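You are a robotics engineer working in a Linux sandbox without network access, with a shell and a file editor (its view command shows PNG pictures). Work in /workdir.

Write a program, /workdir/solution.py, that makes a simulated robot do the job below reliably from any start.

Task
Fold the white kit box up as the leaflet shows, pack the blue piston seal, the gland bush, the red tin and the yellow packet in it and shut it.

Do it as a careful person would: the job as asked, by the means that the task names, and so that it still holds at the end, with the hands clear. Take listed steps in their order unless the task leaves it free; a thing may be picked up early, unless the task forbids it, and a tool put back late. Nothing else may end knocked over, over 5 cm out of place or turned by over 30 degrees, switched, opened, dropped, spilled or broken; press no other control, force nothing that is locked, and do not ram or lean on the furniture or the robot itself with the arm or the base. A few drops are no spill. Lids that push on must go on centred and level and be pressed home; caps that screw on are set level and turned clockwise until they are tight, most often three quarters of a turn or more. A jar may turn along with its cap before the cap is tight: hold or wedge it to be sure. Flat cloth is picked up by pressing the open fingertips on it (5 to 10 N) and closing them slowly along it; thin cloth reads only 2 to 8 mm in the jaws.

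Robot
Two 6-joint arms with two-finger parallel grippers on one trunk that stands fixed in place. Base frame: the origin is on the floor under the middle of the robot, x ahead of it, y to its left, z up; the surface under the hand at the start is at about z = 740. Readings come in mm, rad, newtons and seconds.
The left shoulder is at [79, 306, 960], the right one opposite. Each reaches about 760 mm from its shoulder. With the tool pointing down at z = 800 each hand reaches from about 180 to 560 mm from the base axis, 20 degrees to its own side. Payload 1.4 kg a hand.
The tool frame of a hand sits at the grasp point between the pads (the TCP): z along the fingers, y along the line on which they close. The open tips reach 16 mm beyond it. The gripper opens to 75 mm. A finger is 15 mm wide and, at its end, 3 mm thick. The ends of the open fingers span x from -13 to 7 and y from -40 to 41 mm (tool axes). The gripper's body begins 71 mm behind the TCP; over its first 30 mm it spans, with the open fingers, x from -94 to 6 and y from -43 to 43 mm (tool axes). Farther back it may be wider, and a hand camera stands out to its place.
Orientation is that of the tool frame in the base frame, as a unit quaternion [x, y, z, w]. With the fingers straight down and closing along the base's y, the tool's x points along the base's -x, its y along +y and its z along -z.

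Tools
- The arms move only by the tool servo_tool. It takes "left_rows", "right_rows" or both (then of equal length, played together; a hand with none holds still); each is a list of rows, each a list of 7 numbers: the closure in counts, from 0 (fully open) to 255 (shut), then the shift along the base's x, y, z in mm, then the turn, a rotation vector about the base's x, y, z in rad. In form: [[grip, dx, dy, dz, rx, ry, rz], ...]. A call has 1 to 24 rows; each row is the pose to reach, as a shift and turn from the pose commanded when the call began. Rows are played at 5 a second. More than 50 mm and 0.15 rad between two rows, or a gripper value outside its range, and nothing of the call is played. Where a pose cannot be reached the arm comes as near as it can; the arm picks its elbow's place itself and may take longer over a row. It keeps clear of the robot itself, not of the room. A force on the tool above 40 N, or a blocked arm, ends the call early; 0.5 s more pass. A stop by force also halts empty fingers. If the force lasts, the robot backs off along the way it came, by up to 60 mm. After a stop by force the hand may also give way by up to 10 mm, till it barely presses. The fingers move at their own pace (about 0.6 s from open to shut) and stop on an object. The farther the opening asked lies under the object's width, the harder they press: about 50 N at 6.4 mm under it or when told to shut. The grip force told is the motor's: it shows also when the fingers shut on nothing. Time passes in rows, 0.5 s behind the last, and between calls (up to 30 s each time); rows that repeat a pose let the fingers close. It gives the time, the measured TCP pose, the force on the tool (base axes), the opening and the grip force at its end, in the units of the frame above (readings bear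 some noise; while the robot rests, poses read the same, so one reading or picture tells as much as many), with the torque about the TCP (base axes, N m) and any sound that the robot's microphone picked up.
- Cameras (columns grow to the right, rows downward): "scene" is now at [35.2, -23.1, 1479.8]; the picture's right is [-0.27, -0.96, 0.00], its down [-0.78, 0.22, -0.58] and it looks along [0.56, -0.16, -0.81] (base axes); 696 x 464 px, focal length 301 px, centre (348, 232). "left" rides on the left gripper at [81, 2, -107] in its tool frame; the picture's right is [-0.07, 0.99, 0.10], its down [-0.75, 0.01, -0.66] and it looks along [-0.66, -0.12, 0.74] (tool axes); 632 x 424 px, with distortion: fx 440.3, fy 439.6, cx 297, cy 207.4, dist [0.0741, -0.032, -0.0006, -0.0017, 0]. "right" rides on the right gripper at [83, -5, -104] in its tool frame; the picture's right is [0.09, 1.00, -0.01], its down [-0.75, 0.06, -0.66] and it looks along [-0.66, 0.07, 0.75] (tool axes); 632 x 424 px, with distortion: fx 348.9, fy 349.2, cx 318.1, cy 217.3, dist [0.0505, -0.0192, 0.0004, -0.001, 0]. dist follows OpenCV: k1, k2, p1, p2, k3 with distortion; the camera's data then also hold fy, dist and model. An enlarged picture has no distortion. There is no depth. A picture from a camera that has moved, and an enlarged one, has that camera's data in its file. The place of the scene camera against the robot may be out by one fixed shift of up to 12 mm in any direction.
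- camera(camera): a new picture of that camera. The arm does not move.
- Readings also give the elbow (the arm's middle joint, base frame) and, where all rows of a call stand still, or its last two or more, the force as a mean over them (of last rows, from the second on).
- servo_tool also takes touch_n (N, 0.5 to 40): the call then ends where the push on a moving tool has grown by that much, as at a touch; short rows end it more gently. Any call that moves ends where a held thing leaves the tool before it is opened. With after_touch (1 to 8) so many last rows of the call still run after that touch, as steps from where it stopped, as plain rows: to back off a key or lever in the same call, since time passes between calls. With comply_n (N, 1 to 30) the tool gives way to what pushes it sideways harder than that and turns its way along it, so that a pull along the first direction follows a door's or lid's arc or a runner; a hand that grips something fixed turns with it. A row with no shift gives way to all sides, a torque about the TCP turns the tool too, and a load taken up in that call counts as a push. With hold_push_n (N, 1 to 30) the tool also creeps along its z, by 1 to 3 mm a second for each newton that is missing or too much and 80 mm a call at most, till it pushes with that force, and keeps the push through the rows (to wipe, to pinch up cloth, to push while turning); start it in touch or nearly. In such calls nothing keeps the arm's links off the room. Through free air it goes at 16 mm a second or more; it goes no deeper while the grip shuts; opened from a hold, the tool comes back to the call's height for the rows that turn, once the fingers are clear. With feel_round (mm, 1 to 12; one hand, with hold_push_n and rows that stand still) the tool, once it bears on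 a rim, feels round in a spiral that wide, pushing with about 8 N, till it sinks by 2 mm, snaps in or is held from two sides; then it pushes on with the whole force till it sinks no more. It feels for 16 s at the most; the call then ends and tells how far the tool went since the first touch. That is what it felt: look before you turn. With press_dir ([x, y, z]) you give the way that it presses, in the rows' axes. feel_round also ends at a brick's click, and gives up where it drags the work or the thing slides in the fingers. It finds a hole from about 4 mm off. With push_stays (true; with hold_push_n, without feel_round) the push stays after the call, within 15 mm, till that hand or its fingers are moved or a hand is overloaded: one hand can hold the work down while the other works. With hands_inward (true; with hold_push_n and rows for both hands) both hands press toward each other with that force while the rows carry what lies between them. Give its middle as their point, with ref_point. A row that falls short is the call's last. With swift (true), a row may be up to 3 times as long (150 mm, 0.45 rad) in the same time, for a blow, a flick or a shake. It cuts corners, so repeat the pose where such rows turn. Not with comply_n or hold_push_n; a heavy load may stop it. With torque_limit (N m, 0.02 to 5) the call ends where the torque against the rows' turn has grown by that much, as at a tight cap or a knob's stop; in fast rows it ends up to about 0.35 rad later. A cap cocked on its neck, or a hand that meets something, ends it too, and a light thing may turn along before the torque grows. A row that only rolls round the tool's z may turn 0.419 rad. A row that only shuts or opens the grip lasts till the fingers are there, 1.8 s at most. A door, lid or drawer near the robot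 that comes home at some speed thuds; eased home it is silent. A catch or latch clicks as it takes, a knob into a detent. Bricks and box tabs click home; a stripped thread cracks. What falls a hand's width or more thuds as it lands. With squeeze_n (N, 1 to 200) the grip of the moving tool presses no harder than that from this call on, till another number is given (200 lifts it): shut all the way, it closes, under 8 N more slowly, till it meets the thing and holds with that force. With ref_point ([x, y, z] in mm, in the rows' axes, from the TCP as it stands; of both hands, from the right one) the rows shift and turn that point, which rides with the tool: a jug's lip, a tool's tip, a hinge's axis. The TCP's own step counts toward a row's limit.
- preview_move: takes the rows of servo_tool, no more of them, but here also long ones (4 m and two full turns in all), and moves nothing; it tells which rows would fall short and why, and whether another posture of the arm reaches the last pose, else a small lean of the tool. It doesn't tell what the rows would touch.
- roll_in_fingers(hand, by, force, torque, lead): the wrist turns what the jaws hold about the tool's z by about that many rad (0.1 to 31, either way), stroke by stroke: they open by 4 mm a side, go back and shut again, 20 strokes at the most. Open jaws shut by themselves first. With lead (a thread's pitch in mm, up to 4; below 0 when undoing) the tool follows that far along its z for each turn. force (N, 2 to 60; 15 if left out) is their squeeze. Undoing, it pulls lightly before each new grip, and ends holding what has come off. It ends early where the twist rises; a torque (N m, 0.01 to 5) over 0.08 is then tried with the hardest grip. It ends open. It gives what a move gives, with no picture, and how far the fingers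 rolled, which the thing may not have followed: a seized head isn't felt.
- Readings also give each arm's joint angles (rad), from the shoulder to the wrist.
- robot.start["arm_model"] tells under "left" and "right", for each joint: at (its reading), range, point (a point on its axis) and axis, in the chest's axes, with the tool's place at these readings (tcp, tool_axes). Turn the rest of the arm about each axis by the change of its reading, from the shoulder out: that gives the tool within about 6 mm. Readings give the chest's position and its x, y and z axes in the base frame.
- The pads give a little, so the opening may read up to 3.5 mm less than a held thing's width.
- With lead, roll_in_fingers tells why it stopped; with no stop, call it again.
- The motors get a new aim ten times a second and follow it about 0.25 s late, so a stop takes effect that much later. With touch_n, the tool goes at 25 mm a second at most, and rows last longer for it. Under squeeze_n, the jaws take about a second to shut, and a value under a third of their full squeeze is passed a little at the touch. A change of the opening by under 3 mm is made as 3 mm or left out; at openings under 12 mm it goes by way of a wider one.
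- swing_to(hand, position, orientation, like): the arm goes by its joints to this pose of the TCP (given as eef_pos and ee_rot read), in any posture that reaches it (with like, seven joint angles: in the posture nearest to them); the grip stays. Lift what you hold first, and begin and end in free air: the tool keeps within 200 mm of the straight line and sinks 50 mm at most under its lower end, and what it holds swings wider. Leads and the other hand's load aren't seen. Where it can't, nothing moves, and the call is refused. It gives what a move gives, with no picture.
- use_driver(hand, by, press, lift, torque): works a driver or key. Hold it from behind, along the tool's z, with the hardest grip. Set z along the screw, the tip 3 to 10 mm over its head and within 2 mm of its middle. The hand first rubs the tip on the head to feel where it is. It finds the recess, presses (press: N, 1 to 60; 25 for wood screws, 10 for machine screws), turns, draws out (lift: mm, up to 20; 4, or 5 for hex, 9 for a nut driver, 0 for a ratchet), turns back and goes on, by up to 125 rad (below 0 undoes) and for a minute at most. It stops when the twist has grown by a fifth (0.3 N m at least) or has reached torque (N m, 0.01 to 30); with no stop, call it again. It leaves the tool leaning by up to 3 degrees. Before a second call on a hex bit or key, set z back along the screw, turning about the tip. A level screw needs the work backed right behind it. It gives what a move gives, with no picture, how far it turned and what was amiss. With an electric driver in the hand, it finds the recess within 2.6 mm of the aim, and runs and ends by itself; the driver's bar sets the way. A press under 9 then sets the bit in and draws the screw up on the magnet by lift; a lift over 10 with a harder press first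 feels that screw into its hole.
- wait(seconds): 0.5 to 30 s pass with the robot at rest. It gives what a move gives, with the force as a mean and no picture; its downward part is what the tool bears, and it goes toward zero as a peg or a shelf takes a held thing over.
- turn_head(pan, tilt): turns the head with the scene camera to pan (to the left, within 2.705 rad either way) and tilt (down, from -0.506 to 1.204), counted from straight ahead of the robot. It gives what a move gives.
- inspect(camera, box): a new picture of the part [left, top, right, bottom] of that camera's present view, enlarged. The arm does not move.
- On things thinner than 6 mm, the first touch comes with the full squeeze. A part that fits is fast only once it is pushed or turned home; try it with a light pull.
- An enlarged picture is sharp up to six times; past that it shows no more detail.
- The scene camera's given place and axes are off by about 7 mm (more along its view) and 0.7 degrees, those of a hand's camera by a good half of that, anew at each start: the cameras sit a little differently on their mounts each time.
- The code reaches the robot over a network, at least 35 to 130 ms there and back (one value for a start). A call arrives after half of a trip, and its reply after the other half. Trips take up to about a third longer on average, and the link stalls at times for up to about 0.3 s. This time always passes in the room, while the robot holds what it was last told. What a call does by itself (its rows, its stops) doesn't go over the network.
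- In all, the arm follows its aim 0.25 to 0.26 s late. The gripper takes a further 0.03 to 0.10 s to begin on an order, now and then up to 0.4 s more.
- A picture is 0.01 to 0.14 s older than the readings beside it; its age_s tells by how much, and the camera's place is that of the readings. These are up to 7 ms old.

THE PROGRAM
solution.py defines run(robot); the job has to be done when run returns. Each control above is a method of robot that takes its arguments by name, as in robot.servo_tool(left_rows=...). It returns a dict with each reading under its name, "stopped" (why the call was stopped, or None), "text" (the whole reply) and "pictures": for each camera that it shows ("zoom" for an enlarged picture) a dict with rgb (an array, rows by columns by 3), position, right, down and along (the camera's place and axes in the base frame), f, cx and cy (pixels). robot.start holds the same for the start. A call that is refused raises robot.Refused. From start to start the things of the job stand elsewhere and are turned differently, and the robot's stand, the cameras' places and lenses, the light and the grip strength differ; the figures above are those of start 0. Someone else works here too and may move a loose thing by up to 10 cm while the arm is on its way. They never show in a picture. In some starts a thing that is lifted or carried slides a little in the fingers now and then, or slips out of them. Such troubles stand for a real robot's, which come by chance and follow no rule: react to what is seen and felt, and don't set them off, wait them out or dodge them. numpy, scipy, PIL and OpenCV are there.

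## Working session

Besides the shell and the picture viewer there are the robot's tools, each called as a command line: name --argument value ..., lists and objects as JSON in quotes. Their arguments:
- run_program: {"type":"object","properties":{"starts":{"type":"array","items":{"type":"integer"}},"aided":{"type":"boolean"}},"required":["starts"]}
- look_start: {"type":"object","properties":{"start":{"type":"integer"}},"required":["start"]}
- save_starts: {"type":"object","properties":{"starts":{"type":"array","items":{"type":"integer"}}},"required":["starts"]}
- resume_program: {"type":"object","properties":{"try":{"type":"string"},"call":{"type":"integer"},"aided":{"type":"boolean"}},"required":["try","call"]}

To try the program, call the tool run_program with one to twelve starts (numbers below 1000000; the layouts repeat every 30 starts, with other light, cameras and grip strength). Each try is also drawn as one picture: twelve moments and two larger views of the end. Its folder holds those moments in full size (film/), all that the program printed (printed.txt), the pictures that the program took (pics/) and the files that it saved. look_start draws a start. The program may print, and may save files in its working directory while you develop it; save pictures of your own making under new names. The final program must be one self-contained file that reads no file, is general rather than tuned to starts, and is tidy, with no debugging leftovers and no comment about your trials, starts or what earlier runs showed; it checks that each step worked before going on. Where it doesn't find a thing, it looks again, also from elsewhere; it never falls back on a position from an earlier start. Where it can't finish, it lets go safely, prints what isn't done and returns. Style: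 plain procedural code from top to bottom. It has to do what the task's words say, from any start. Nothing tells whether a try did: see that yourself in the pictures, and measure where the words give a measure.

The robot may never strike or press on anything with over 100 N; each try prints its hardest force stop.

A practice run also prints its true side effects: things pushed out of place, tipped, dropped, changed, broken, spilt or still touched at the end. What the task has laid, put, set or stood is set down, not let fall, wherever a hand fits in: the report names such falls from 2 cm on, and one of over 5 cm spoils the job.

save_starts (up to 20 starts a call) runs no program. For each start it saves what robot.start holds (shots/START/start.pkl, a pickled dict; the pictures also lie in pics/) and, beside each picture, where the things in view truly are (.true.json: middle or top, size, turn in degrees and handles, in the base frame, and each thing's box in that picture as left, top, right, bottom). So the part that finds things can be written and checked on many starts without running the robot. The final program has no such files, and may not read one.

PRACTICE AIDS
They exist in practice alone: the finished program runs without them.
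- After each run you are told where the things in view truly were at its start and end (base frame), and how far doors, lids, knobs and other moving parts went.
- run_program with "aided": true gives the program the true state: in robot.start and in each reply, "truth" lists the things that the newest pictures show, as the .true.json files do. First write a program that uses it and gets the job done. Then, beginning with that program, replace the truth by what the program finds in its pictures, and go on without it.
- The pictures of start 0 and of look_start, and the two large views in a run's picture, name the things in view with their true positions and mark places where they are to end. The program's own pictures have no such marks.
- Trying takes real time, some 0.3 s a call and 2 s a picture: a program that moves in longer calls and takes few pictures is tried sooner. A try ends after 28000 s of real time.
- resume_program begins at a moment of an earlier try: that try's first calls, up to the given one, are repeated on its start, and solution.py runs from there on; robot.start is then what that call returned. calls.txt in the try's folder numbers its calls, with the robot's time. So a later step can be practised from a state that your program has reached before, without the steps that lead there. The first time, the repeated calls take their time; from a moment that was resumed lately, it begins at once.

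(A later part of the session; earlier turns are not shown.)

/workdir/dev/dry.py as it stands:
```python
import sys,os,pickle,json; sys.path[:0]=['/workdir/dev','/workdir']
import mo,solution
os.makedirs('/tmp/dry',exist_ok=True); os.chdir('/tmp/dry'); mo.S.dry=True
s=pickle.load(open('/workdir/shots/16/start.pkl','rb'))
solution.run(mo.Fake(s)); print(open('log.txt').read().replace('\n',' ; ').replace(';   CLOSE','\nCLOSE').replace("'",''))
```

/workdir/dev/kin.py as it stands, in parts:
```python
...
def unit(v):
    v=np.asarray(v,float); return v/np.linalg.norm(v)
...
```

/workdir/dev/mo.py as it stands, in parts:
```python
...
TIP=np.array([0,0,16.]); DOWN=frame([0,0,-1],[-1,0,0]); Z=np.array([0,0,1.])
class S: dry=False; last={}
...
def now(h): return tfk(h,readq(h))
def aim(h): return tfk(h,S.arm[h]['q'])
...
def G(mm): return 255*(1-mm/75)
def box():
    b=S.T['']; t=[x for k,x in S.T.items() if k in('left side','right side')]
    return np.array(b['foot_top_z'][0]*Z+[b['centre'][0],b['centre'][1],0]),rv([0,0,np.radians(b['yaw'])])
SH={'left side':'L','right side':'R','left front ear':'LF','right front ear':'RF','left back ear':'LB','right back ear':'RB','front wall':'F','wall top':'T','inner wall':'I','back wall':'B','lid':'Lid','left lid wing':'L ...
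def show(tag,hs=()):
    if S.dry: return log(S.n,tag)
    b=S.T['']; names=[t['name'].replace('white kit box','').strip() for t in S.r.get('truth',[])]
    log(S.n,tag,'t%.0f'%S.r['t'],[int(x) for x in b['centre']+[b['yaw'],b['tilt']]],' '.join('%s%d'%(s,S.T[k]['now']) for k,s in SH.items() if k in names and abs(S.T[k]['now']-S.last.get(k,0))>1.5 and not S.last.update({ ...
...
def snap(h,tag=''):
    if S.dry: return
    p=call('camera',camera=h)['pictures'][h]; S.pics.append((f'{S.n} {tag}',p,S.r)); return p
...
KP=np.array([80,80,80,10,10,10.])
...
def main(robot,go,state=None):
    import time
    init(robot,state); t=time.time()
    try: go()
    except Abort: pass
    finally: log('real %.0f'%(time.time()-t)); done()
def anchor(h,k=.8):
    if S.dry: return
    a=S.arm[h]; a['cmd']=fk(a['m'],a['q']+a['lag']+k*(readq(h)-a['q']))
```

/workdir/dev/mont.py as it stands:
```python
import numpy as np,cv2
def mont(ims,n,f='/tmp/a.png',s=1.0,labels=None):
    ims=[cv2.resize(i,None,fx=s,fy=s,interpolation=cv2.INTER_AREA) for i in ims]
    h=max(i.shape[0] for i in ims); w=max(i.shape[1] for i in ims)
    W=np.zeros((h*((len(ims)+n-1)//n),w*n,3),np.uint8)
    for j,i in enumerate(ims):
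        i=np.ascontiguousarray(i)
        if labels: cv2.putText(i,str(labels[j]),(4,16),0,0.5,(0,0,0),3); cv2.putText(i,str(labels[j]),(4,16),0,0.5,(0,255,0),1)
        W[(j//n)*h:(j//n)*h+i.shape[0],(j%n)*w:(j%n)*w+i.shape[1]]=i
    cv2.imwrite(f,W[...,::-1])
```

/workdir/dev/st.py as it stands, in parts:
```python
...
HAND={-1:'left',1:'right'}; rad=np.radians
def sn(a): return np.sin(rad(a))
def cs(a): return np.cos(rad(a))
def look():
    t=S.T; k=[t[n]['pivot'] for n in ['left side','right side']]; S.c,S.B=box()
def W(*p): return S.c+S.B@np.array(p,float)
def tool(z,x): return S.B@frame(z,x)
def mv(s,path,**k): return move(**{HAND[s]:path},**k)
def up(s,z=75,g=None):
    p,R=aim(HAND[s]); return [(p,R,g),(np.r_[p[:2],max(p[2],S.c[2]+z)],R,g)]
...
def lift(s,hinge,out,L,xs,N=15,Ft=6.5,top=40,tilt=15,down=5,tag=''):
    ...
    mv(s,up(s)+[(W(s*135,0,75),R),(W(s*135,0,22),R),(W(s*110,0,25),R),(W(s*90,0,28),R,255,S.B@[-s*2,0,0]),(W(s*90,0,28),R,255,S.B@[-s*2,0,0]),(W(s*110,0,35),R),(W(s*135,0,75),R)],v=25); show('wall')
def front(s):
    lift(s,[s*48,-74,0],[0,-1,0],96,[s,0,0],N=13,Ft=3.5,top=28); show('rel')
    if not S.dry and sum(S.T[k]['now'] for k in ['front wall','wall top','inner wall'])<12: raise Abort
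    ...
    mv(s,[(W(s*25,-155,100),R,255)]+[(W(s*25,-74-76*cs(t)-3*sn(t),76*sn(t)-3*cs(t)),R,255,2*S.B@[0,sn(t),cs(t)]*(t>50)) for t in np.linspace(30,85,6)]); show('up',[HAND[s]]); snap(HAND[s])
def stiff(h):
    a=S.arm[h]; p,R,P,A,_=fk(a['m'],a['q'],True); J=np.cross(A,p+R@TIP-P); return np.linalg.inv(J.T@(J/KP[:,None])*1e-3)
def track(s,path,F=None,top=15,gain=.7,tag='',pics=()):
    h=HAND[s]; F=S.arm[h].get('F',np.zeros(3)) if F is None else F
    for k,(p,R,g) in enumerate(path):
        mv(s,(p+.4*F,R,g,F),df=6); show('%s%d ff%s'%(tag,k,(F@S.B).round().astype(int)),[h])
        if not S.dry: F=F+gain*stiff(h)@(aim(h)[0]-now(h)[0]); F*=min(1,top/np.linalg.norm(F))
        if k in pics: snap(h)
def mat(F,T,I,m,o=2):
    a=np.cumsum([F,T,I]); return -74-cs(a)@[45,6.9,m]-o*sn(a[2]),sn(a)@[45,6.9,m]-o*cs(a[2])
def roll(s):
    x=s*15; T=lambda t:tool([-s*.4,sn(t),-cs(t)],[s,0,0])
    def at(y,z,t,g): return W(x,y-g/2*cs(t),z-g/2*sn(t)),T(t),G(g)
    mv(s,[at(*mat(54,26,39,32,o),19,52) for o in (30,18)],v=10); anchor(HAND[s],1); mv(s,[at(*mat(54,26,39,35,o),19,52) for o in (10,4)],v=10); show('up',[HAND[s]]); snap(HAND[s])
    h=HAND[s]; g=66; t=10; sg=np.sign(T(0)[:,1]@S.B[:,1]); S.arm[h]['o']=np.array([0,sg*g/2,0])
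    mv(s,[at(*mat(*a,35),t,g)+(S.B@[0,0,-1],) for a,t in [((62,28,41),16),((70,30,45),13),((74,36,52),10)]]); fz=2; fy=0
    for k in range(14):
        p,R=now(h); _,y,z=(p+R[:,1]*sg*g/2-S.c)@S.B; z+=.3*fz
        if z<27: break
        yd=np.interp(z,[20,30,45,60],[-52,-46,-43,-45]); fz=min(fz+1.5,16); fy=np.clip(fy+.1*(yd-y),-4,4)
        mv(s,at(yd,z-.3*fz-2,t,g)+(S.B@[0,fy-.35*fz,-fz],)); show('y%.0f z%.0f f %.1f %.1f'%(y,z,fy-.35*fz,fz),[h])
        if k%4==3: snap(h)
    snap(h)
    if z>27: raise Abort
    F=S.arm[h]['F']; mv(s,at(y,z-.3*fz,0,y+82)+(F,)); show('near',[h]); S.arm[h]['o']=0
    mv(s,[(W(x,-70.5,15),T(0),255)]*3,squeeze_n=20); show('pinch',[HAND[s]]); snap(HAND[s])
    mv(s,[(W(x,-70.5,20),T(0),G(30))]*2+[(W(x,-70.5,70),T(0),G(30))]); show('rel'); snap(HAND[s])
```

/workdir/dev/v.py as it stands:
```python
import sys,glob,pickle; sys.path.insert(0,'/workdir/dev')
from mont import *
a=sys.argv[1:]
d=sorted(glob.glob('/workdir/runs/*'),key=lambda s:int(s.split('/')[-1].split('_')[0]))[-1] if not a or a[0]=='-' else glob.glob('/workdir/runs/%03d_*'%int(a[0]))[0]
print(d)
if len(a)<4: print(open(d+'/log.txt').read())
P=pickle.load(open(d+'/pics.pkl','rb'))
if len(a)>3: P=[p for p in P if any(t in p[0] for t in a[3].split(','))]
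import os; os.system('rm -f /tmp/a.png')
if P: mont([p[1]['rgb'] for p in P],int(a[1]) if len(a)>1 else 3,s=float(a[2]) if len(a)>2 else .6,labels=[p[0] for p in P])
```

resume_program --try "030_start16" --call 75 --aided true

```text
start 16: the program ran to its end; ended at 198 s after 22 calls; force stops 0; side effects: sk box is still touched; sk box inner is still touched; picture: runs/034_start16/film.png
truly, at the start (base frame, mm): white kit box middle [361.0, 7.0, 735.0], turned -92.0 degrees; blue piston seal middle [283.0, 229.0, 742.0], turned 62.0 degrees; white kit box inside top [363.0, 7.0, 737.0], turned -92.0 degrees; gland bush middle [517.0, 226.0, 742.0], turned -103.0 degrees; red tin middle [344.0, -291.0, 743.0], turned -123.0 degrees; yellow packet middle [295.0, -184.0, 743.0], turned -99.0 degrees; white kit box left front ear middle [266.0, 120.0, 735.0], turned to -0.0 degrees (shut 90.0, open 0.0); white kit box right side middle [357.0, -102.0, 735.0], turned to 0.0 degrees (shut 90.0, open 0.0); white kit box left side middle [365.0, 116.0, 735.0], turned to 0.0 degrees (shut 90.0, open 0.0); white kit box right front ear middle [257.0, -98.0, 735.0], turned to -0.0 degrees (shut 90.0, open 0.0); white kit box front wall middle [264.0, 11.0, 735.0], turned to -0.0 degrees (shut 90.0, open 0.0); white kit box wall top middle [238.0, 12.0, 735.0], turned to -0.0 degrees (shut 90.0, open 0.0); white kit box right back ear middle [453.0, -106.0, 735.0], turned to 0.0 degrees (shut 90.0, open 0.0); white kit box inner wall middle [213.0, 13.0, 735.0], turned to 0.0 degrees (shut 90.0, open 0.0); white kit box left back ear middle [461.0, 112.0, 735.0], turned to 0.0 degrees (shut 90.0, open 0.0); white kit box back wall middle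 [458.0, 3.0, 735.0], turned to -0.0 degrees (shut 90.0, open 0.0)
truly, at the end (base frame, mm): white kit box middle [458.0, -18.0, 735.0], turned -94.0 degrees; blue piston seal middle [283.0, 229.0, 742.0], turned 62.0 degrees; white kit box inside top [459.0, -18.0, 737.0], turned -94.0 degrees; gland bush middle [517.0, 226.0, 742.0], turned -103.0 degrees; red tin middle [344.0, -291.0, 743.0], turned -123.0 degrees; yellow packet middle [295.0, -184.0, 743.0], turned -99.0 degrees; white kit box wall top middle [387.0, -12.0, 783.0], turned to 38.2 degrees (shut 90.0, open 0.0); white kit box inner wall middle [411.0, -14.0, 780.0], turned to 63.6 degrees (shut 90.0, open 0.0); white kit box front wall middle [384.0, -12.0, 758.0], turned to 91.6 degrees (shut 90.0, open 0.0); white kit box right back ear middle [525.0, -85.0, 759.0], turned to 86.8 degrees (shut 90.0, open 0.0); white kit box left front ear middle [404.0, 49.0, 759.0], turned to 115.8 degrees (shut 90.0, open 0.0); white kit box back wall middle [554.0, -25.0, 735.0], turned to 0.0 degrees (shut 90.0, open 0.0); white kit box right side middle [451.0, -105.0, 758.0], turned to 86.8 degrees (shut 90.0, open 0.0); white kit box left back ear middle [533.0, 39.0, 759.0], turned to 89.7 degrees (shut 90.0, open 0.0); white kit box left side middle [464.0, 70.0, 758.0], turned to 86.6 degrees (shut 90.0, open 0.0); white kit box lid middle [645.0, -32.0, 735.0], turned to -0.0 degrees (shut 90.0, open 0.0)
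truly, parts that move: white kit box left front ear turns from 90 (shut) to 0 (open) degrees: -0 at the start, -0 to 115.9 on the way, 115.8 at the end; white kit box right side turns from 90 (shut) to 0 (open) degrees: 0 at the start, 0 to 86.8 on the way, 86.8 at the end; white kit box left side turns from 90 (shut) to 0 (open) degrees: 0 at the start, 0 to 86.6 on the way, 86.6 at the end; white kit box right front ear turns from 90 (shut) to 0 (open) degrees: -0 at the start, -0 to -0 on the way, -0 at the end; white kit box front wall turns from 90 (shut) to 0 (open) degrees: -0 at the start, -0 to 92.2 on the way, 91.6 at the end; white kit box wall top turns from 90 (shut) to 0 (open) degrees: -0 at the start, -0 to 38.2 on the way, 38.2 at the end; white kit box right back ear turns from 90 (shut) to 0 (open) degrees: 0 at the start, 0 to 86.8 on the way, 86.8 at the end; white kit box inner wall turns from 90 (shut) to 0 (open) degrees: 0 at the start, 0 to 63.6 on the way, 63.6 at the end
```

```bash
cd /workdir && python3 dev/v.py - 3 .55
```

```text
/workdir/runs/034_start16
77 up t185 [458, -18, 735, -94, 0] L74 R73 LF89 LB89 RB86 F55 T26 I39 | l err [ 0.9 -2.6  0.4] F [-1.1  1.9 -0.6] g52.5
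80 y-51 z65 f -0.6 3.5 t187 [458, -18, 735, -94, 0] LF95 F79 T34 I50 | l err [-2.9 -2.5  0.6] F [-2.7  1.1  4.1] g65.5
81 y-48 z64 f -0.9 5.0 t188 [458, -18, 735, -94, 0] LF98 F81 | l err [-1.4 -2.8  1.6] F [-1.5  1.1  6.8] g65.5
82 y-46 z63 f -1.3 6.5 t189 [458, -18, 735, -94, 0]  | l err [-1.9 -2.7  1.8] F [-0.5  1.3  6.6] g65.8
83 y-47 z62 f -1.7 8.0 t189 [458, -18, 735, -94, 0] LF100 F83 T33 I53 | l err [-1.6 -3.2  1.1] F [ 0.9 -0.2  7.7] g65.8
85 y-46 z61 f -2.1 9.5 t190 [458, -18, 735, -94, 0] L76 R76 LF104 F85 | l err [-0.2 -3.1  0.1] F [ 1.7 -1.6  8.8] g65.8
86 y-45 z59 f -2.6 11.0 t191 [458, -18, 735, -94, 0] I55 | l err [-0.5 -3.1  0.6] F [ 1.7 -0.3 11.3] g66.1
87 y-45 z58 f -3.1 12.5 t192 [458, -18, 735, -94, 0] L80 R80 LF109 I62 | l err [-0.6 -2.9 -2.7] F [ 3.7 -2.2 10. ] g66.1
88 y-45 z53 f -3.5 14.0 t193 [458, -18, 735, -94, 0] L84 R84 LF115 F92 | l err [ 0.8 -2.6 -2.9] F [ 4.8 -1.  13.1] g66.1
90 y-43 z49 f -4.0 15.5 t193 [458, -18, 735, -94, 0] T35 | l err [-0.7 -1.6  0.7] F [ 2.5 -0.4 16.4] g66.1
91 y-44 z47 f -4.1 16.0 t194 [458, -18, 735, -94, 0]  | l err [-1.  -1.5  1.2] F [ 0.3  1.2 19.5] g66.1
92 y-44 z47 f -4.0 16.0 t195 [458, -18, 735, -94, 0]  | l err [-0.9 -1.7  1.8] F [ 1.6 -0.1 20.5] g66.1
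93 y-44 z46 f -4.0 16.0 t196 [458, -18, 735, -94, 0] L85 R85 T37 | l err [-1.4 -1.8  1.6] F [ 1.8  0.6 19.9] g66.1
95 y-44 z46 f -3.8 16.0 t197 [458, -18, 735, -94, 0]  | l err [-1.5 -1.7  1.6] F [ 1.6  0.2 18.3] g66.1
96 y-44 z45 f -3.7 16.0 t197 [458, -18, 735, -94, 0]  | l err [-1.8 -1.7  1.9] F [ 1.7 -1.2 17.5] g66.1
real 29
calls 97
```

View /tmp/a.png

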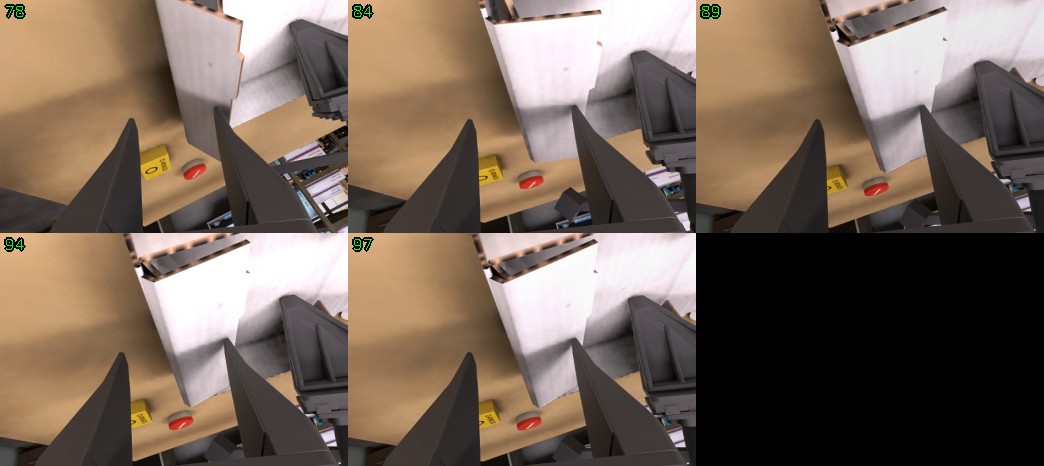

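```bash
cd /workdir
cat >> dev/st.py <<'E'
def clamp(s,y=20,N=20,b=14):
    R=tool([0,sn(b),-cs(b)],[0,-1,0]); mv(s,up(s)+[(W(s*92,y,75),R,G(40)),(W(s*92,y,25),R),(W(s*90,y,8),R),(W(s*87,y,5),R,G(12)),(W(s*86,y,3),R,G(12),-N*Z)],df=5)
    mv(s,[(W(s*86,y,3),R,255,-N*Z)]*2); look(); show('clamp',[HAND[s]])
def roll2(s,A0):
    h=HAND[s]; g=72
    def at(yz,xo,zo,psi=15,pit=18,f=(0,0,0)):
        l=np.degrees(np.arcsin((yz[1]-zo)/g)); c=np.array([-s*cs(l)*cs(psi),-cs(l)*sn(psi),sn(l)]); z=np.array([0,sn(pit),-cs(pit)]); z=unit(z-c*(z@c)); x=np.cross(c,z); x*=-np.sign(x[1])
        return W(s*xo+c[0]*g/2,yz[0]-c[1]*g/2,yz[1]-c[2]*g/2),tool(z,x),G(g),S.B@[-s*f[0],f[1],f[2]]
    F,T,I=A0
    mv(s,up(s,110)+[at((mat(F,T,I,32,30)[0],130),108,95)]+[at(mat(F,T,I,32,o),108,40) for o in (30,20)]); anchor(h,1)
    mv(s,[at(mat(f,T+2,I+2,32,7),108,32,f=(0,1,0)) for f in np.linspace(F,72,4)]); show('up',[h]); snap(h)
    mv(s,[at(mat(72,T+2,I+2,32,7),88,32,f=(4,1,0))]*2,v=8); show('side',[h])
    for k,(a,m,o,xo,zo,psi,pit,f) in enumerate([((90,T+5,I+5),32,4,88,30,15,18,(4,3,-2)),((91,45,50),31,2,88,20,10,16,(4,2,-5)),((91,65,50),31,3,88,14,5,14,(4,0,-6)),((90,80,55),31,5,90,9,0,10,(2,-3,-6)),((90,88,65),31,7,92,6,0,6,(0,-6,-4)),((90,90,78),31,8,92,6,0,3,(0,-8,-2)),((90,90,90),31,8,92,6,0,0,(0,-9,-1)),((90,90,90),31,8,92,6,0,0,(0,-13,-1))]):
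        mv(s,at(mat(*a,m,o),xo,zo,psi,pit,f),v=6); show('r%d'%k,[h])
        if k%2: snap(h)
    mv(s,[at((-50,16),95,8,0,3),at((-35,30),100,20,0,8),at((-25,80),100,70,0,15)],v=10); show('rel'); snap(h)
E
cat > solution.py <<'E'
import sys; sys.path.insert(0,'/workdir/dev')
from st import *
def run(robot): main(robot,go,('030_start16',75))
def go():
    look(); mv(1,up(1),df=5); anchor('right',1); clamp(1,10); roll2(-1,(54,26,39))
E
python3 dev/dry.py | grep -o 'CLOSE[^;]*\|IK[^;]*'
```

```text
CLOSE 77 (real, (19, fp, cam, 6)) 
```

resume_program --try "030_start16" --call 75 --aided true

```text
start 16: the program ran to its end; ended at 210 s after 22 calls; force stops 0; side effects: sk box is still touched; sk box right side is still touched; picture: runs/035_start16/film.png
truly, at the start (base frame, mm): white kit box middle [361.0, 7.0, 735.0], turned -92.0 degrees; blue piston seal middle [283.0, 229.0, 742.0], turned 62.0 degrees; white kit box inside top [363.0, 7.0, 737.0], turned -92.0 degrees; gland bush middle [517.0, 226.0, 742.0], turned -103.0 degrees; red tin middle [344.0, -291.0, 743.0], turned -123.0 degrees; yellow packet middle [295.0, -184.0, 743.0], turned -99.0 degrees; white kit box left front ear middle [266.0, 120.0, 735.0], turned to -0.0 degrees (shut 90.0, open 0.0); white kit box right side middle [357.0, -102.0, 735.0], turned to 0.0 degrees (shut 90.0, open 0.0); white kit box left side middle [365.0, 116.0, 735.0], turned to 0.0 degrees (shut 90.0, open 0.0); white kit box right front ear middle [257.0, -98.0, 735.0], turned to -0.0 degrees (shut 90.0, open 0.0); white kit box front wall middle [264.0, 11.0, 735.0], turned to -0.0 degrees (shut 90.0, open 0.0); white kit box wall top middle [238.0, 12.0, 735.0], turned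 to -0.0 degrees (shut 90.0, open 0.0); white kit box right back ear middle [453.0, -106.0, 735.0], turned to 0.0 degrees (shut 90.0, open 0.0); white kit box inner wall middle [213.0, 13.0, 735.0], turned to 0.0 degrees (shut 90.0, open 0.0); white kit box left back ear middle [461.0, 112.0, 735.0], turned to 0.0 degrees (shut 90.0, open 0.0); white kit box back wall middle [458.0, 3.0, 735.0], turned to -0.0 degrees (shut 90.0, open 0.0)
truly, at the end (base frame, mm): white kit box middle [455.0, -16.0, 735.0], turned -94.0 degrees; blue piston seal middle [283.0, 229.0, 742.0], turned 62.0 degrees; white kit box inside top [457.0, -16.0, 737.0], turned -94.0 degrees; gland bush middle [517.0, 226.0, 742.0], turned -103.0 degrees; red tin middle [344.0, -291.0, 743.0], turned -123.0 degrees; yellow packet middle [295.0, -184.0, 743.0], turned -99.0 degrees; white kit box right side middle [450.0, -103.0, 758.0], turned to 89.7 degrees (shut 90.0, open 0.0); white kit box left front ear middle [388.0, 53.0, 765.0], turned to 88.9 degrees (shut 90.0, open 0.0); white kit box right back ear middle [523.0, -82.0, 758.0], turned to 86.8 degrees (shut 90.0, open 0.0); white kit box left side middle [461.0, 76.0, 757.0], turned to 74.0 degrees (shut 90.0, open 0.0); white kit box right front ear middle [381.0, -70.0, 758.0], turned to 89.5 degrees (shut 90.0, open 0.0); white kit box left back ear middle [530.0, 48.0, 764.0], turned to 89.7 degrees (shut 90.0, open 0.0); white kit box front wall middle [360.0, -10.0, 742.0], turned to 17.5 degrees (shut 90.0, open 0.0); white kit box back wall middle [552.0, -22.0, 735.0], turned to 0.0 degrees (shut 90.0, open 0.0); white kit box inner wall middle [324.0, -8.0, 773.0], turned to 29.2 degrees (shut 90.0, open 0.0); white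 kit box wall top middle [336.0, -9.0, 751.0], turned to 18.7 degrees (shut 90.0, open 0.0)
truly, parts that move: white kit box left front ear turns from 90 (shut) to 0 (open) degrees: -0 at the start, -0 to 89.4 on the way, 88.9 at the end; white kit box right side turns from 90 (shut) to 0 (open) degrees: 0 at the start, 0 to 89.7 on the way, 89.7 at the end; white kit box left side turns from 90 (shut) to 0 (open) degrees: 0 at the start, 0 to 92 on the way, 74 at the end; white kit box right front ear turns from 90 (shut) to 0 (open) degrees: -0 at the start, -0 to 89.5 on the way, 89.5 at the end; white kit box front wall turns from 90 (shut) to 0 (open) degrees: -0 at the start, -0 to 67.5 on the way, 17.5 at the end; white kit box wall top turns from 90 (shut) to 0 (open) degrees: -0 at the start, -0 to 28.5 on the way, 18.7 at the end; white kit box right back ear turns from 90 (shut) to 0 (open) degrees: 0 at the start, 0 to 86.8 on the way, 86.8 at the end; white kit box inner wall turns from 90 (shut) to 0 (open) degrees: 0 at the start, 0 to 41.8 on the way, 29.2 at the end
```

```bash
cd /workdir && python3 dev/v.py - 3 .55
```

```text
/workdir/runs/035_start16
78 clamp t189 [456, -15, 735, -94, 0] L73 R89 LF88 LB89 RB86 F53 T26 I39 | r err [-8.9  4.6 -5.5] F [ 0.5 -0.3 16.1] g2.0
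81 up t196 [456, -15, 735, -94, 0] F67 T28 I41 | l err [ 5.  -4.7  3.2] F [-2.5  0.2  0.7] g71.6
83 side t197 [456, -15, 735, -94, 0] L92 F54 T26 I39 | l err [ 8.1 -5.8  7.2] F [-2.9  5.5  1.2] g71.9
84 r0 t199 [456, -16, 735, -94, 0]  | l err [ 3.3 -4.5  1.2] F [-3.9  3.3  1. ] g71.9
85 r1 t200 [456, -16, 735, -94, 0]  | l err [ 9.8 -5.5 -2. ] F [-3.2  4.1  2.7] g71.9
87 r2 t201 [456, -16, 735, -94, 0] L90 | l err [ 4.9 -4.9 -5.7] F [-0.3  3.2  0.4] g71.9
88 r3 t202 [456, -16, 735, -94, 0] L74 | l err [-11.4  -3.4  -9.4] F [-0.5  1.9  2.9] g71.6
90 r4 t203 [456, -16, 735, -94, 0]  | l err [-24.9   2.2  -7.8] F [-1.2  1.1  1.6] g71.6
91 r5 t204 [456, -16, 735, -94, 0] F22 | l err [-41.2   6.7  -4.7] F [-0.1  1.1  0.9] g71.6
93 r6 t205 [456, -16, 735, -94, 0] RF89 F11 | l err [-57.   11.1  -1.2] F [-1.   1.5 -0.2] g71.6
94 r7 t206 [455, -16, 735, -94, 0] F1 T14 I25 | l err [-76.6  16.1   2.7] F [0.3 1.3 2.3] g71.6
96 rel t209 [455, -16, 735, -94, 0] F17 T18 I29
real 63
calls 97
```

View /tmp/a.png

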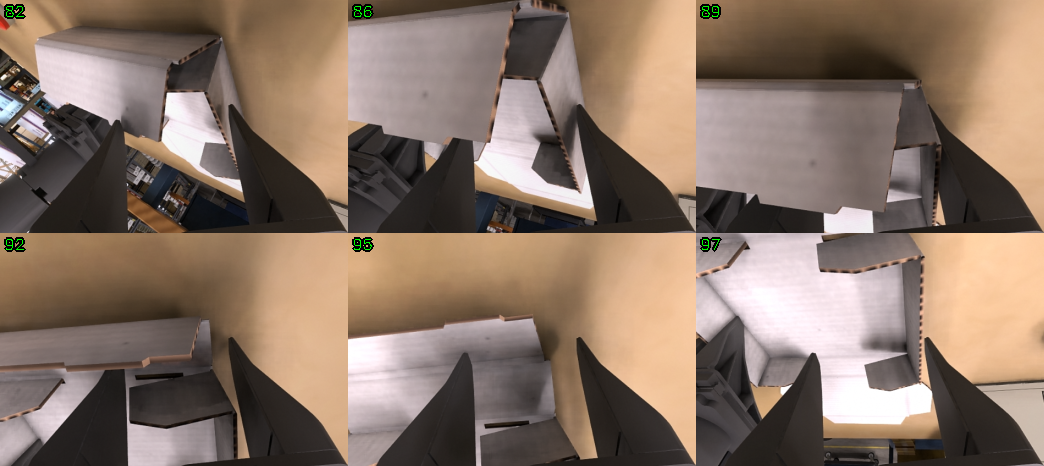

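```bash
cd /workdir && python3 - <<'E'
s=open('/workdir/dev/st.py').read()
a=s.index("    mv(s,[at(mat(f,T+2,I+2,32,7)"); b=s.index("    mv(s,[at((-50,16)")
s=s[:a]+'''    P=[at(mat(f,T+1,I+1,27,6),xo,32,25,f=(fx,.5,0)) for f,xo,fx in [(F+3,108,0),(66,106,0),(70,97,1),(74,88,2.5)]]
    P+=[at(mat(*a,m,o),xo,zo,psi,pit,f) for a,m,o,xo,zo,psi,pit,f in [((82,T+4,I+4),27,5,88,30,22,18,(3,1,-1)),((90,T+8,I+6),27,4,88,27,20,18,(3,1,-2)),((91,45,48),26,3,88,22,15,16,(3,1,-4)),((91,60,48),26,3,88,16,10,14,(3,0,-6)),((91,75,48),26,4,88,12,5,12,(3,-1,-7)),((90,85,53),26,5,90,9,0,10,(1,-3,-7)),((90,88,62),26,6,92,6,0,6,(0,-5,-5)),((90,90,72),26,7,92,6,0,3,(0,-6,-4)),((90,90,82),26,8,92,6,0,0,(0,-7,-3)),((90,90,90),26,8,92,6,0,0,(0,-8,-2)),((90,90,95),26,8,92,6,0,0,(0,-10,-2))]]
    Fi=np.zeros(3)
    for k,(p,R,gg,f) in enumerate(P):
        mv(s,(p+.4*(f+Fi),R,gg,f+Fi),v=8); show('r%d %s'%(k,((f+Fi)@S.B).round().astype(int)),[h])
        if not S.dry:
            e=(aim(h)[0]-now(h)[0])@S.B; e[0]*=k<2; Fi=Fi+.5*stiff(h)@S.B@e; Fi*=min(1,8/np.linalg.norm(Fi))
        if k%3==2: snap(h)
'''+s[b:]
open('/workdir/dev/st.py','w').write(s)
E
cat > solution.py <<'E'
import sys; sys.path.insert(0,'/workdir/dev')
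from st import *
def run(robot): main(robot,go,('035_start16',78))
def go():
    look(); roll2(-1,(54,26,39))
E
```

```text
(no output)
```

resume_program --try "035_start16" --call 78 --aided true

```text
start 16: the program ran to its end; ended at 212 s after 24 calls; force stops 0; side effects: sk box is still touched; sk box right side is still touched; picture: runs/036_start16/film.png
truly, at the start (base frame, mm): white kit box middle [361.0, 7.0, 735.0], turned -92.0 degrees; blue piston seal middle [283.0, 229.0, 742.0], turned 62.0 degrees; white kit box inside top [363.0, 7.0, 737.0], turned -92.0 degrees; gland bush middle [517.0, 226.0, 742.0], turned -103.0 degrees; red tin middle [344.0, -291.0, 743.0], turned -123.0 degrees; yellow packet middle [295.0, -184.0, 743.0], turned -99.0 degrees; white kit box left front ear middle [266.0, 120.0, 735.0], turned to -0.0 degrees (shut 90.0, open 0.0); white kit box right side middle [357.0, -102.0, 735.0], turned to 0.0 degrees (shut 90.0, open 0.0); white kit box left side middle [365.0, 116.0, 735.0], turned to 0.0 degrees (shut 90.0, open 0.0); white kit box right front ear middle [257.0, -98.0, 735.0], turned to -0.0 degrees (shut 90.0, open 0.0); white kit box front wall middle [264.0, 11.0, 735.0], turned to -0.0 degrees (shut 90.0, open 0.0); white kit box wall top middle [238.0, 12.0, 735.0], turned to -0.0 degrees (shut 90.0, open 0.0); white kit box right back ear middle [453.0, -106.0, 735.0], turned to 0.0 degrees (shut 90.0, open 0.0); white kit box inner wall middle [213.0, 13.0, 735.0], turned to 0.0 degrees (shut 90.0, open 0.0); white kit box left back ear middle [461.0, 112.0, 735.0], turned to 0.0 degrees (shut 90.0, open 0.0); white kit box back wall middle [458.0, 3.0, 735.0],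 turned to -0.0 degrees (shut 90.0, open 0.0)
truly, at the end (base frame, mm): white kit box middle [442.0, -17.0, 735.0], turned -89.0 degrees; blue piston seal middle [283.0, 229.0, 742.0], turned 62.0 degrees; white kit box inside top [444.0, -17.0, 737.0], turned -89.0 degrees; gland bush middle [517.0, 226.0, 742.0], turned -103.0 degrees; red tin middle [344.0, -291.0, 743.0], turned -123.0 degrees; yellow packet middle [295.0, -184.0, 743.0], turned -99.0 degrees; white kit box right side middle [443.0, -103.0, 758.0], turned to 90.3 degrees (shut 90.0, open 0.0); white kit box left side middle [441.0, 76.0, 757.0], turned to 74.0 degrees (shut 90.0, open 0.0); white kit box right back ear middle [515.0, -77.0, 757.0], turned to 86.8 degrees (shut 90.0, open 0.0); white kit box right front ear middle [372.0, -75.0, 757.0], turned to 89.6 degrees (shut 90.0, open 0.0); white kit box left front ear middle [370.0, 48.0, 765.0], turned to 88.0 degrees (shut 90.0, open 0.0); white kit box left back ear middle [512.0, 52.0, 764.0], turned to 89.6 degrees (shut 90.0, open 0.0); white kit box inner wall middle [360.0, -18.0, 791.0], turned to 62.8 degrees (shut 90.0, open 0.0); white kit box wall top middle [342.0, -18.0, 775.0], turned to 28.6 degrees (shut 90.0, open 0.0); white kit box back wall middle [539.0, -16.0, 735.0], turned to 0.0 degrees (shut 90.0, open 0.0); white kit box right lid wing middle [635.0, -114.0, 735.0], turned to 0.0 degrees (shut 90.0, open 0.0)
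truly, parts that move: white kit box left front ear turns from 90 (shut) to 0 (open) degrees: -0 at the start, -0 to 90 on the way, 88 at the end; white kit box right side turns from 90 (shut) to 0 (open) degrees: 0 at the start, 0 to 90.3 on the way, 90.3 at the end; white kit box left side turns from 90 (shut) to 0 (open) degrees: 0 at the start, 0 to 92 on the way, 74 at the end; white kit box right front ear turns from 90 (shut) to 0 (open) degrees: -0 at the start, -0 to 89.6 on the way, 89.6 at the end; white kit box front wall turns from 90 (shut) to 0 (open) degrees: -0 at the start, -0 to 90.7 on the way, 54.4 at the end; white kit box wall top turns from 90 (shut) to 0 (open) degrees: -0 at the start, -0 to 58.5 on the way, 28.6 at the end; white kit box right back ear turns from 90 (shut) to 0 (open) degrees: 0 at the start, 0 to 86.8 on the way, 86.8 at the end; white kit box inner wall turns from 90 (shut) to 0 (open) degrees: 0 at the start, 0 to 120.8 on the way, 62.8 at the end
```

```bash
cd /workdir && python3 dev/v.py - 3 .55
```

```text
/workdir/runs/036_start16
81 r0 [0 0 0] t195 [456, -15, 735, -94, 0] L73 R89 LF88 LB89 RB86 F57 T27 I41 | l err [ 3.6 -3.2  3.4] F [-2.8  1.   1.4] g71.6
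82 r1 [0 0 0] t196 [456, -15, 735, -94, 0] F61 | l err [-0.3 -3.9  0.2] F [-3.8  0.8  0.5] g71.6
83 r2 [0 0 0] t197 [456, -15, 735, -94, 0] F65 | l err [-1.5 -0.5  0.5] F [-2.9  2.3  1.4] g71.6
85 r3 [2 0 0] t198 [456, -15, 735, -94, 0] L92 T29 I43 | l err [-3.1 -2.   1.2] F [-2.7  3.2 -0.5] g71.9
86 r4 [ 2  1 -1] t199 [456, -15, 735, -94, 0] F73 T32 I47 | l err [-3.2 -2.  -0. ] F [-4.4  3.9  2. ] g71.9
87 r5 [ 3  1 -3] t200 [456, -15, 735, -94, 0] F80 T37 I53 | l err [-2.4 -1.9 -1.4] F [-5.5  4.1  2.7] g71.6
89 r6 [ 2  1 -4] t201 [456, -15, 735, -94, 0] L88 F88 T43 I59 | l err [ 4.4 -1.3 -1.1] F [0.1 2.1 2.7] g71.6
90 r7 [ 2  0 -6] t202 [456, -15, 735, -94, 0] L84 T50 I70 | l err [ 3.6 -1.2 -3.2] F [-1.4  1.6  3.5] g71.6
91 r8 [ 2 -1 -6] t203 [456, -15, 735, -94, 0] F86 I74 | l err [ 7.3 -2.4 -0.8] F [0.5 2.7 4. ] g71.9
93 r9 [ 0 -4 -5] t204 [456, -15, 735, -94, 0] I87 | l err [ 3.3 -2.4 -1.7] F [ 3.3 -0.2  3. ] g71.9
94 r10 [-1 -6 -3] t205 [456, -15, 735, -94, 0] I96 | l err [-0.4 -1.6  0.9] F [3.4 0.1 3.4] g71.9
95 r11 [-1 -7 -2] t206 [455, -15, 735, -93, 0] L85 F88 I101 | l err [-0.8 -0.8  2.6] F [3.4 0.6 3.1] g71.9
97 r12 [-1 -8 -1] t207 [453, -15, 735, -93, 0] I106 | l err [-2.8 -0.7  4.2] F [5.1 0.3 3.4] g71.9
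98 r13 [-1 -9 -1] t208 [452, -15, 735, -92, 0] T54 I112 | l err [-4.8 -0.6  3.1] F [10.9 -2.7  2.3] g71.9
99 r14 [ -1 -11  -2] t208 [442, -17, 735, -89, 0] L87 F90 T58 I120 | l err [-17.8   4.1  -2.4] F [ 9.3 -2.5  0.7] g71.9
101 rel t212 [442, -17, 735, -89, 0] L74 F54 T28 I62
real 57
calls 102
```

View /tmp/a.png

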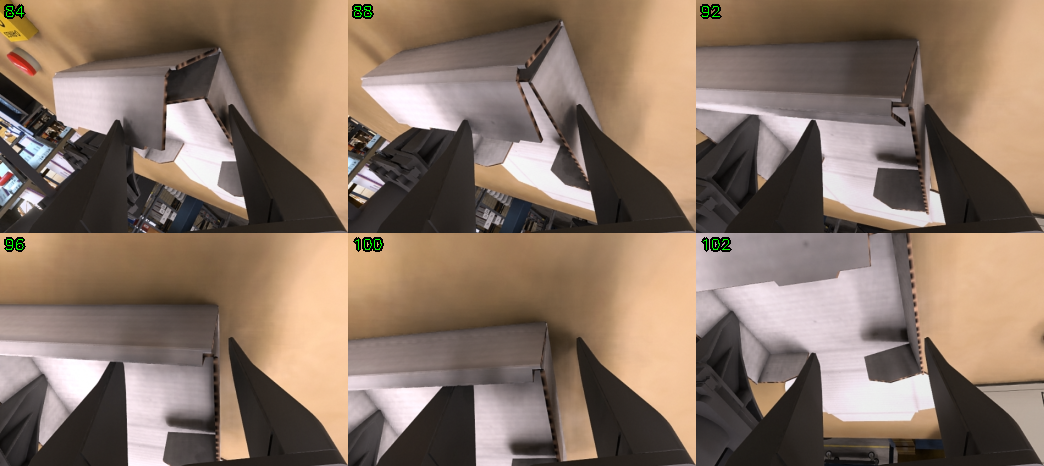

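```bash
cd /workdir
python3 - <<'E'
s=open('/workdir/dev/st.py').read()
s=s[:s.index('def front(s)')]+'''def stiff(h):
    a=S.arm[h]; p,R,P,A,_=fk(a['m'],a['q'],True); J=np.cross(A,p+R@TIP-P); return np.linalg.inv(J.T@(J/KP[:,None])*1e-3)
def track(s,P,top=8,gain=.5,axes=(1,1,1),tag='',pics=0):
    h=HAND[s]; Fi=np.zeros(3)
    for k,(p,R,g,f) in enumerate(P):
        mv(s,(p+.4*(f+Fi),R,g,f+Fi),v=8); show('%s%d %s'%(tag,k,((f+Fi)@S.B).round().astype(int)),[h])
        if not S.dry:
            Fi=Fi+gain*stiff(h)@S.B@((aim(h)[0]-now(h)[0])@S.B*axes); Fi*=min(1,top/np.linalg.norm(Fi))
        if pics and k%pics==pics-1: snap(h)
def mat(F,T,I,m,o=2):
    a=np.cumsum([F,T,I]); return -74-cs(a)@[45,6.9,m]-o*sn(a[2]),sn(a)@[45,6.9,m]-o*cs(a[2])
def front(s):
    lift(s,[s*48,-74,0],[0,-1,0],96,[s,0,0],N=8,Ft=2.5,top=60,down=3); show('rel')
    if not S.dry and S.T['front wall']['now']<15: raise Abort
def wallup(s):
    R=tool([-s*.4,sn(18),-cs(18)],[s,0,0]); x=s*20
    mv(s,[(W(x,-175,75),R,255),(W(x,-172,35),R)]+[(W(x,*mat(f,0,0,32,6)),R,255,1.5*S.B@[0,sn(f),cs(f)]*(f>45)) for f in (22,30,40,50,60,70)],v=15)
    track(s,[(W(x,*mat(*a,29,4)),R,255,S.B@[0,*f]) for a,f in [((80,5,5),(2,0)),((92,15,15),(6,-2)),((92,40,8),(5,-3)),((86,58,6),(3,-4)),((76,76,6),(1,-5)),((66,92,6),(-1,-5)),((57,104,6),(-1,-5))]],tag='u',pics=3)
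    mv(s,[(W(x,*mat(55,60,0,29,10)),R),(W(x,-115,100),R)],v=10); show('rel')
def clamp(s,y=20,N=28,b=14):
    R=tool([0,sn(b),-cs(b)],[0,-1,0]); mv(s,up(s)+[(W(s*92,y,75),R,G(40)),(W(s*92,y,25),R),(W(s*90,y,8),R),(W(s*87,y,5),R,G(12)),(W(s*86,y,3),R,G(12),-N*Z)],df=5)
    mv(s,[(W(s*86,y,3),R,255,-N*Z)]*2); look(); show('clamp',[HAND[s]])
def roll(s,A0,m=29):
    h=HAND[s]
    def at(yz,xo,zo,lead=15,pit=18,f=(0,0,0)):
        c=np.array([-s*(xo-45),-lead,yz[1]-zo]); g=np.linalg.norm(c); c/=g; g=min(g,75); z=np.array([0,sn(pit),-cs(pit)]); z=unit(z-c*(z@c)); x=np.cross(c,z); x*=-np.sign(x[1])
        return W(*(np.r_[s*45,yz]-c*g/2)),tool(z,x),G(g),S.B@[-s*f[0],f[1],f[2]]
    F,T,I=A0
    mv(s,up(s,110)+[at((mat(F,T,I,m,25)[0],115),108,80)]+[at(mat(F,T,I,m,o),108,38) for o in (25,15,8)],v=20)
    P=[at(mat(f,T+3,I,m,6),xo,36,lead,f=(fx,.7,0)) for f,xo,lead,fx in [(62,110,20,0),(72,108,22,0),(76,88,25,2.5)]]
    P+=[at(mat(*a,m,o),87,zo,lead,pit,f) for a,o,zo,lead,pit,f in [((84,T+10,I+3),5,32,22,18,(3,1,-1)),((90,T+20,I+5),4,27,18,18,(3,1,-3)),((90,85,8),3,22,14,16,(3,0,-5)),((90,95,15),3,16,10,14,(3,-1,-7)),((90,95,30),4,12,5,12,(3,-2,-7)),((90,95,43),5,9,0,10,(3,-4,-6)),((90,92,58),6,6,0,6,(3,-6,-5)),((90,90,72),7,6,0,3,(3,-7,-5)),((90,90,82),8,6,0,0,(3,-7,-5)),((90,90,90),8,6,0,0,(3,-8,-5))]]
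    track(s,P,axes=(0,1,1),tag='r',pics=4)
    mv(s,[at((-55,14),92,8,0,0),at((-35,30),100,20,0,8),at((-25,80),100,70,0,15)],v=10); show('rel'); snap(h)
'''
open('/workdir/dev/st.py','w').write(s)
E
cat > solution.py <<'E'
import sys; sys.path.insert(0,'/workdir/dev')
from st import *
def run(robot): main(robot,go,('021_start16',38))
def go():
    look(); front(-1); wallup(-1); A=(48,52,0) if S.dry else [S.T[k]['now'] for k in ['front wall','wall top','inner wall']]; clamp(1,10); roll(-1,A)
E
python3 dev/dry.py | grep -o 'CLOSE[^;]*\|IK[^;]*'
```

```text
Traceback (most recent call last):
  File "/workdir/dev/dry.py", line 5, in <module>
    solution.run(mo.Fake(s)); print(open('log.txt').read().replace('\n',' ; ').replace(';   CLOSE','\nCLOSE').replace("'",''))
    ~~~~~~~~~~~~^^^^^^^^^^^^
  File "/workdir/solution.py", line 3, in run
    def run(robot): main(robot,go,('021_start16',38))
                    ~~~~^^^^^^^^^^^^^^^^^^^^^^^^^^^^^
  File "/workdir/dev/mo.py", line 136, in main
    try: go()
         ~~^^
  File "/workdir/solution.py", line 5, in go
    look(); front(-1); wallup(-1); A=(48,52,0) if S.dry else [S.T[k]['now'] for k in ['front wall','wall top','inner wall']]; clamp(1,10); roll(-1,A)
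                                                                                                                                           ~~~~^^^^^^
  File "/workdir/dev/st.py", line 76, in roll
    mv(s,up(s,110)+[at((mat(F,T,I,m,25)[0],115),108,80)]+[at(mat(F,T,I,m,o),108,38) for o in (25,15,8)],v=20)
                    ~~^^^^^^^^^^^^^^^^^^^^^^^^^^^^^^^^^
  File "/workdir/dev/st.py", line 73, in at
    c=np.array([-s*(xo-45),-lead,yz[1]-zo]); g=np.linalg.norm(c); c/=g; g=min(g,75); z=np.array([0,sn(pit),-cs(pit)]); z=unit(z-c*(z@c)); x=np.cross(c,z); x*=-np.sign(x[1])
                                                                  ^^^^
numpy._core._exceptions._UFuncOutputCastingError: Cannot cast ufunc 'divide' output from dtype('float64') to dtype('int64') with casting rule 'same_kind'
```

```bash
cd /workdir && sed -i 's/g=np.linalg.norm(c); c\/=g; g=min/g=np.linalg.norm(c); c=c\/g; g=min/' dev/st.py && python3 dev/dry.py | grep -o 'CLOSE[^;]*\|IK[^;]*'
```

```text
CLOSE 39 (body, (23, body, 16)) 
CLOSE 43 (body, (19, body, 4)) 
CLOSE 54 (body, (19, cam, 16)) 
```

```bash
cd /workdir && cat > solution.py <<'E'
import sys; sys.path.insert(0,'/workdir/dev')
from st import *
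def run(robot): main(robot,go,('021_start16',38))
def go():
    look(); p,R=aim('right'); d=S.B@[0,1,0]
    mv(1,[(p,R,255,-7*Z),(p,R,255,-7*Z+4*d),(p+22*d,R,255,-7*Z+4*d),(p+22*d,R,255,-7*Z),(p+22*d,R,255,-25*Z)],v=8); look()
    if S.dry: S.T['']['centre'][0]+=22; look()
    front(-1); wallup(-1); A=(48,52,0) if S.dry else [S.T[k]['now'] for k in ['front wall','wall top','inner wall']]; clamp(1,10); roll(-1,A)
E
python3 dev/dry.py | grep -o 'CLOSE[^;]*\|IK[^;]*'
```

```text
(no output)
```

resume_program --try "021_start16" --call 38 --aided true

```text
start 16: the program ran to its end; ended at 143 s after 5 calls; force stops 0; side effects: sk box is still touched; picture: runs/037_start16/film.png
truly, at the start (base frame, mm): white kit box middle [361.0, 7.0, 735.0], turned -92.0 degrees; blue piston seal middle [283.0, 229.0, 742.0], turned 62.0 degrees; white kit box inside top [363.0, 7.0, 737.0], turned -92.0 degrees; gland bush middle [517.0, 226.0, 742.0], turned -103.0 degrees; red tin middle [344.0, -291.0, 743.0], turned -123.0 degrees; yellow packet middle [295.0, -184.0, 743.0], turned -99.0 degrees; white kit box left front ear middle [266.0, 120.0, 735.0], turned to -0.0 degrees (shut 90.0, open 0.0); white kit box right side middle [357.0, -102.0, 735.0], turned to 0.0 degrees (shut 90.0, open 0.0); white kit box left side middle [365.0, 116.0, 735.0], turned to 0.0 degrees (shut 90.0, open 0.0); white kit box right front ear middle [257.0, -98.0, 735.0], turned to -0.0 degrees (shut 90.0, open 0.0); white kit box front wall middle [264.0, 11.0, 735.0], turned to -0.0 degrees (shut 90.0, open 0.0); white kit box wall top middle [238.0, 12.0, 735.0], turned to -0.0 degrees (shut 90.0, open 0.0); white kit box right back ear middle [453.0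, -106.0, 735.0], turned to 0.0 degrees (shut 90.0, open 0.0); white kit box inner wall middle [213.0, 13.0, 735.0], turned to 0.0 degrees (shut 90.0, open 0.0); white kit box left back ear middle [461.0, 112.0, 735.0], turned to 0.0 degrees (shut 90.0, open 0.0); white kit box back wall middle [458.0, 3.0, 735.0], turned to -0.0 degrees (shut 90.0, open 0.0)
truly, at the end (base frame, mm): white kit box middle [437.0, 3.0, 735.0], turned -93.0 degrees; blue piston seal middle [283.0, 229.0, 742.0], turned 62.0 degrees; white kit box inside top [439.0, 3.0, 737.0], turned -93.0 degrees; gland bush middle [517.0, 226.0, 742.0], turned -103.0 degrees; red tin middle [344.0, -291.0, 743.0], turned -123.0 degrees; yellow packet middle [295.0, -184.0, 743.0], turned -99.0 degrees; white kit box right back ear middle [505.0, -69.0, 764.0], turned to 89.3 degrees (shut 90.0, open 0.0); white kit box back wall middle [534.0, -1.0, 735.0], turned to 0.0 degrees (shut 90.0, open 0.0); white kit box right side middle [433.0, -90.0, 757.0], turned to 73.6 degrees (shut 90.0, open 0.0); white kit box left back ear middle [511.0, 68.0, 764.0], turned to 90.0 degrees (shut 90.0, open 0.0); white kit box left side middle [441.0, 96.0, 757.0], turned to 73.9 degrees (shut 90.0, open 0.0); white kit box inner wall middle [289.0, 10.0, 740.0], turned to -1.4 degrees (shut 90.0, open 0.0); white kit box front wall middle [340.0, 7.0, 736.0], turned to 2.4 degrees (shut 90.0, open 0.0); white kit box left front ear middle [369.0, 71.0, 765.0], turned to 88.9 degrees (shut 90.0, open 0.0); white kit box lid middle [625.0, -6.0, 735.0], turned to -0.0 degrees (shut 90.0, open 0.0); white kit box right lid wing middle [624.0, -105.0, 735.0], turned to 0.0 degrees (shut 90.0, open 0.0)
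truly, parts that move: white kit box left front ear turns from 90 (shut) to 0 (open) degrees: -0 at the start, -0 to 89 on the way, 88.9 at the end; white kit box right side turns from 90 (shut) to 0 (open) degrees: 0 at the start, 0 to 73.7 on the way, 73.6 at the end; white kit box left side turns from 90 (shut) to 0 (open) degrees: 0 at the start, 0 to 74 on the way, 73.9 at the end; white kit box right front ear turns from 90 (shut) to 0 (open) degrees: -0 at the start, -0 to 89.6 on the way, 89.4 at the end; white kit box front wall turns from 90 (shut) to 0 (open) degrees: -0 at the start, -0 to 15.2 on the way, 2.4 at the end; white kit box wall top turns from 90 (shut) to 0 (open) degrees: -0 at the start, -0 to 15.9 on the way, 3.7 at the end; white kit box right back ear turns from 90 (shut) to 0 (open) degrees: 0 at the start, 0 to 89.4 on the way, 89.3 at the end; white kit box inner wall turns from 90 (shut) to 0 (open) degrees: 0 at the start, -1.4 to 14 on the way, -1.4 at the end
```

```bash
cd /workdir && python3 dev/v.py - 3 .55
```

```text
/workdir/runs/037_start16
42 lift t141 [437, 3, 735, -93, 0] L73 R73 LF88 RF89 LB90 RB89 F2 T3 | l err [24.4 -9.5  3.6] F [-1.2  1.6  0.5] g18.8
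43 rel t143 [437, 3, 735, -93, 0] 
real 24
calls 43
```

View /tmp/a.png

```text
The path /tmp/a.png does not exist. Please provide a valid path.
```

```bash
cd /workdir && cat > dev/hs.py <<'E'
import sys,glob,pickle; sys.path.insert(0,'/workdir/dev')
from mo import *
d=glob.glob('/workdir/runs/%03d_*'%int(sys.argv[1]))[0]; h=sys.argv[2]; a,b=map(int,sys.argv[3:5]); ks=sys.argv[5].split(',')
St=pickle.load(open(d+'/states.pkl','rb'))
for n,name,k,r in pickle.load(open(d+'/hist.pkl','rb')):
    if a<=n<=b:
        S.arm,S.T,_=St[n]; S.r=r; c,B=box()
        print(n,len(k.get(h+'_rows',[])),'aim',(aim(h)[0]-c)@B,'now',(now(h)[0]-c)@B,'ff',S.arm[h].get('F',np.zeros(3))@B,'F',-np.array(r[h+'_wrist_force'])@B,*['%s%.0f'%(s,S.T[k]['now']) for k,s in SH.items() if s in ks and k in S.T])
E
python3 dev/hs.py 37 left 40 43 F,T,I; python3 dev/hs.py 25 left 39 41 F,T,I
```

```text
40 15 aim [ -58.9 -162.1   79.3] now [ -61.5 -162.6   79.2] ff [0. 0. 0.] F [-1.1 -0.4 -0.4] F0 T0 I-0
41 24 aim [ -47.3 -148.7   53.5] now [ -51.  -143.7   52.4] ff [-0.1  8.1 -2.1] F [1.2 7.1 0. ] F15 T16 I14
42 7 aim [ -47.9 -115.3   85.7] now [-39.7 -90.4  89.3] ff [-0.1  6.2 -5.7] F [ 1.5  1.3 -0.5] F2 T4 I-1
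43 4 aim [ -46.7 -183.3   93.7] now [ -47.6 -186.7   92.1] ff [0. 0. 0.] F [-2.4 -0.6  0.4] F2 T4 I-1
39 24 aim [ -48.  -160.3    2.6] now [ -48.3 -159.6    3.7] ff [ 0.  4. -3.] F [ 1.9  4.4 -3.3] F0 T-0 I-0
40 15 aim [ -48.  -150.1   47.7] now [ -48.5 -124.8   56. ] ff [ 0.  13.1 -3. ] F [ 1.6  5.7 -0.9] F1 T56 I16
41 4 aim [ -48.  -181.3   55.7] now [ -49.7 -180.2   55. ] ff [0. 0. 0.] F [-1.6 -1.6  0.1] F1 T25 I0
```

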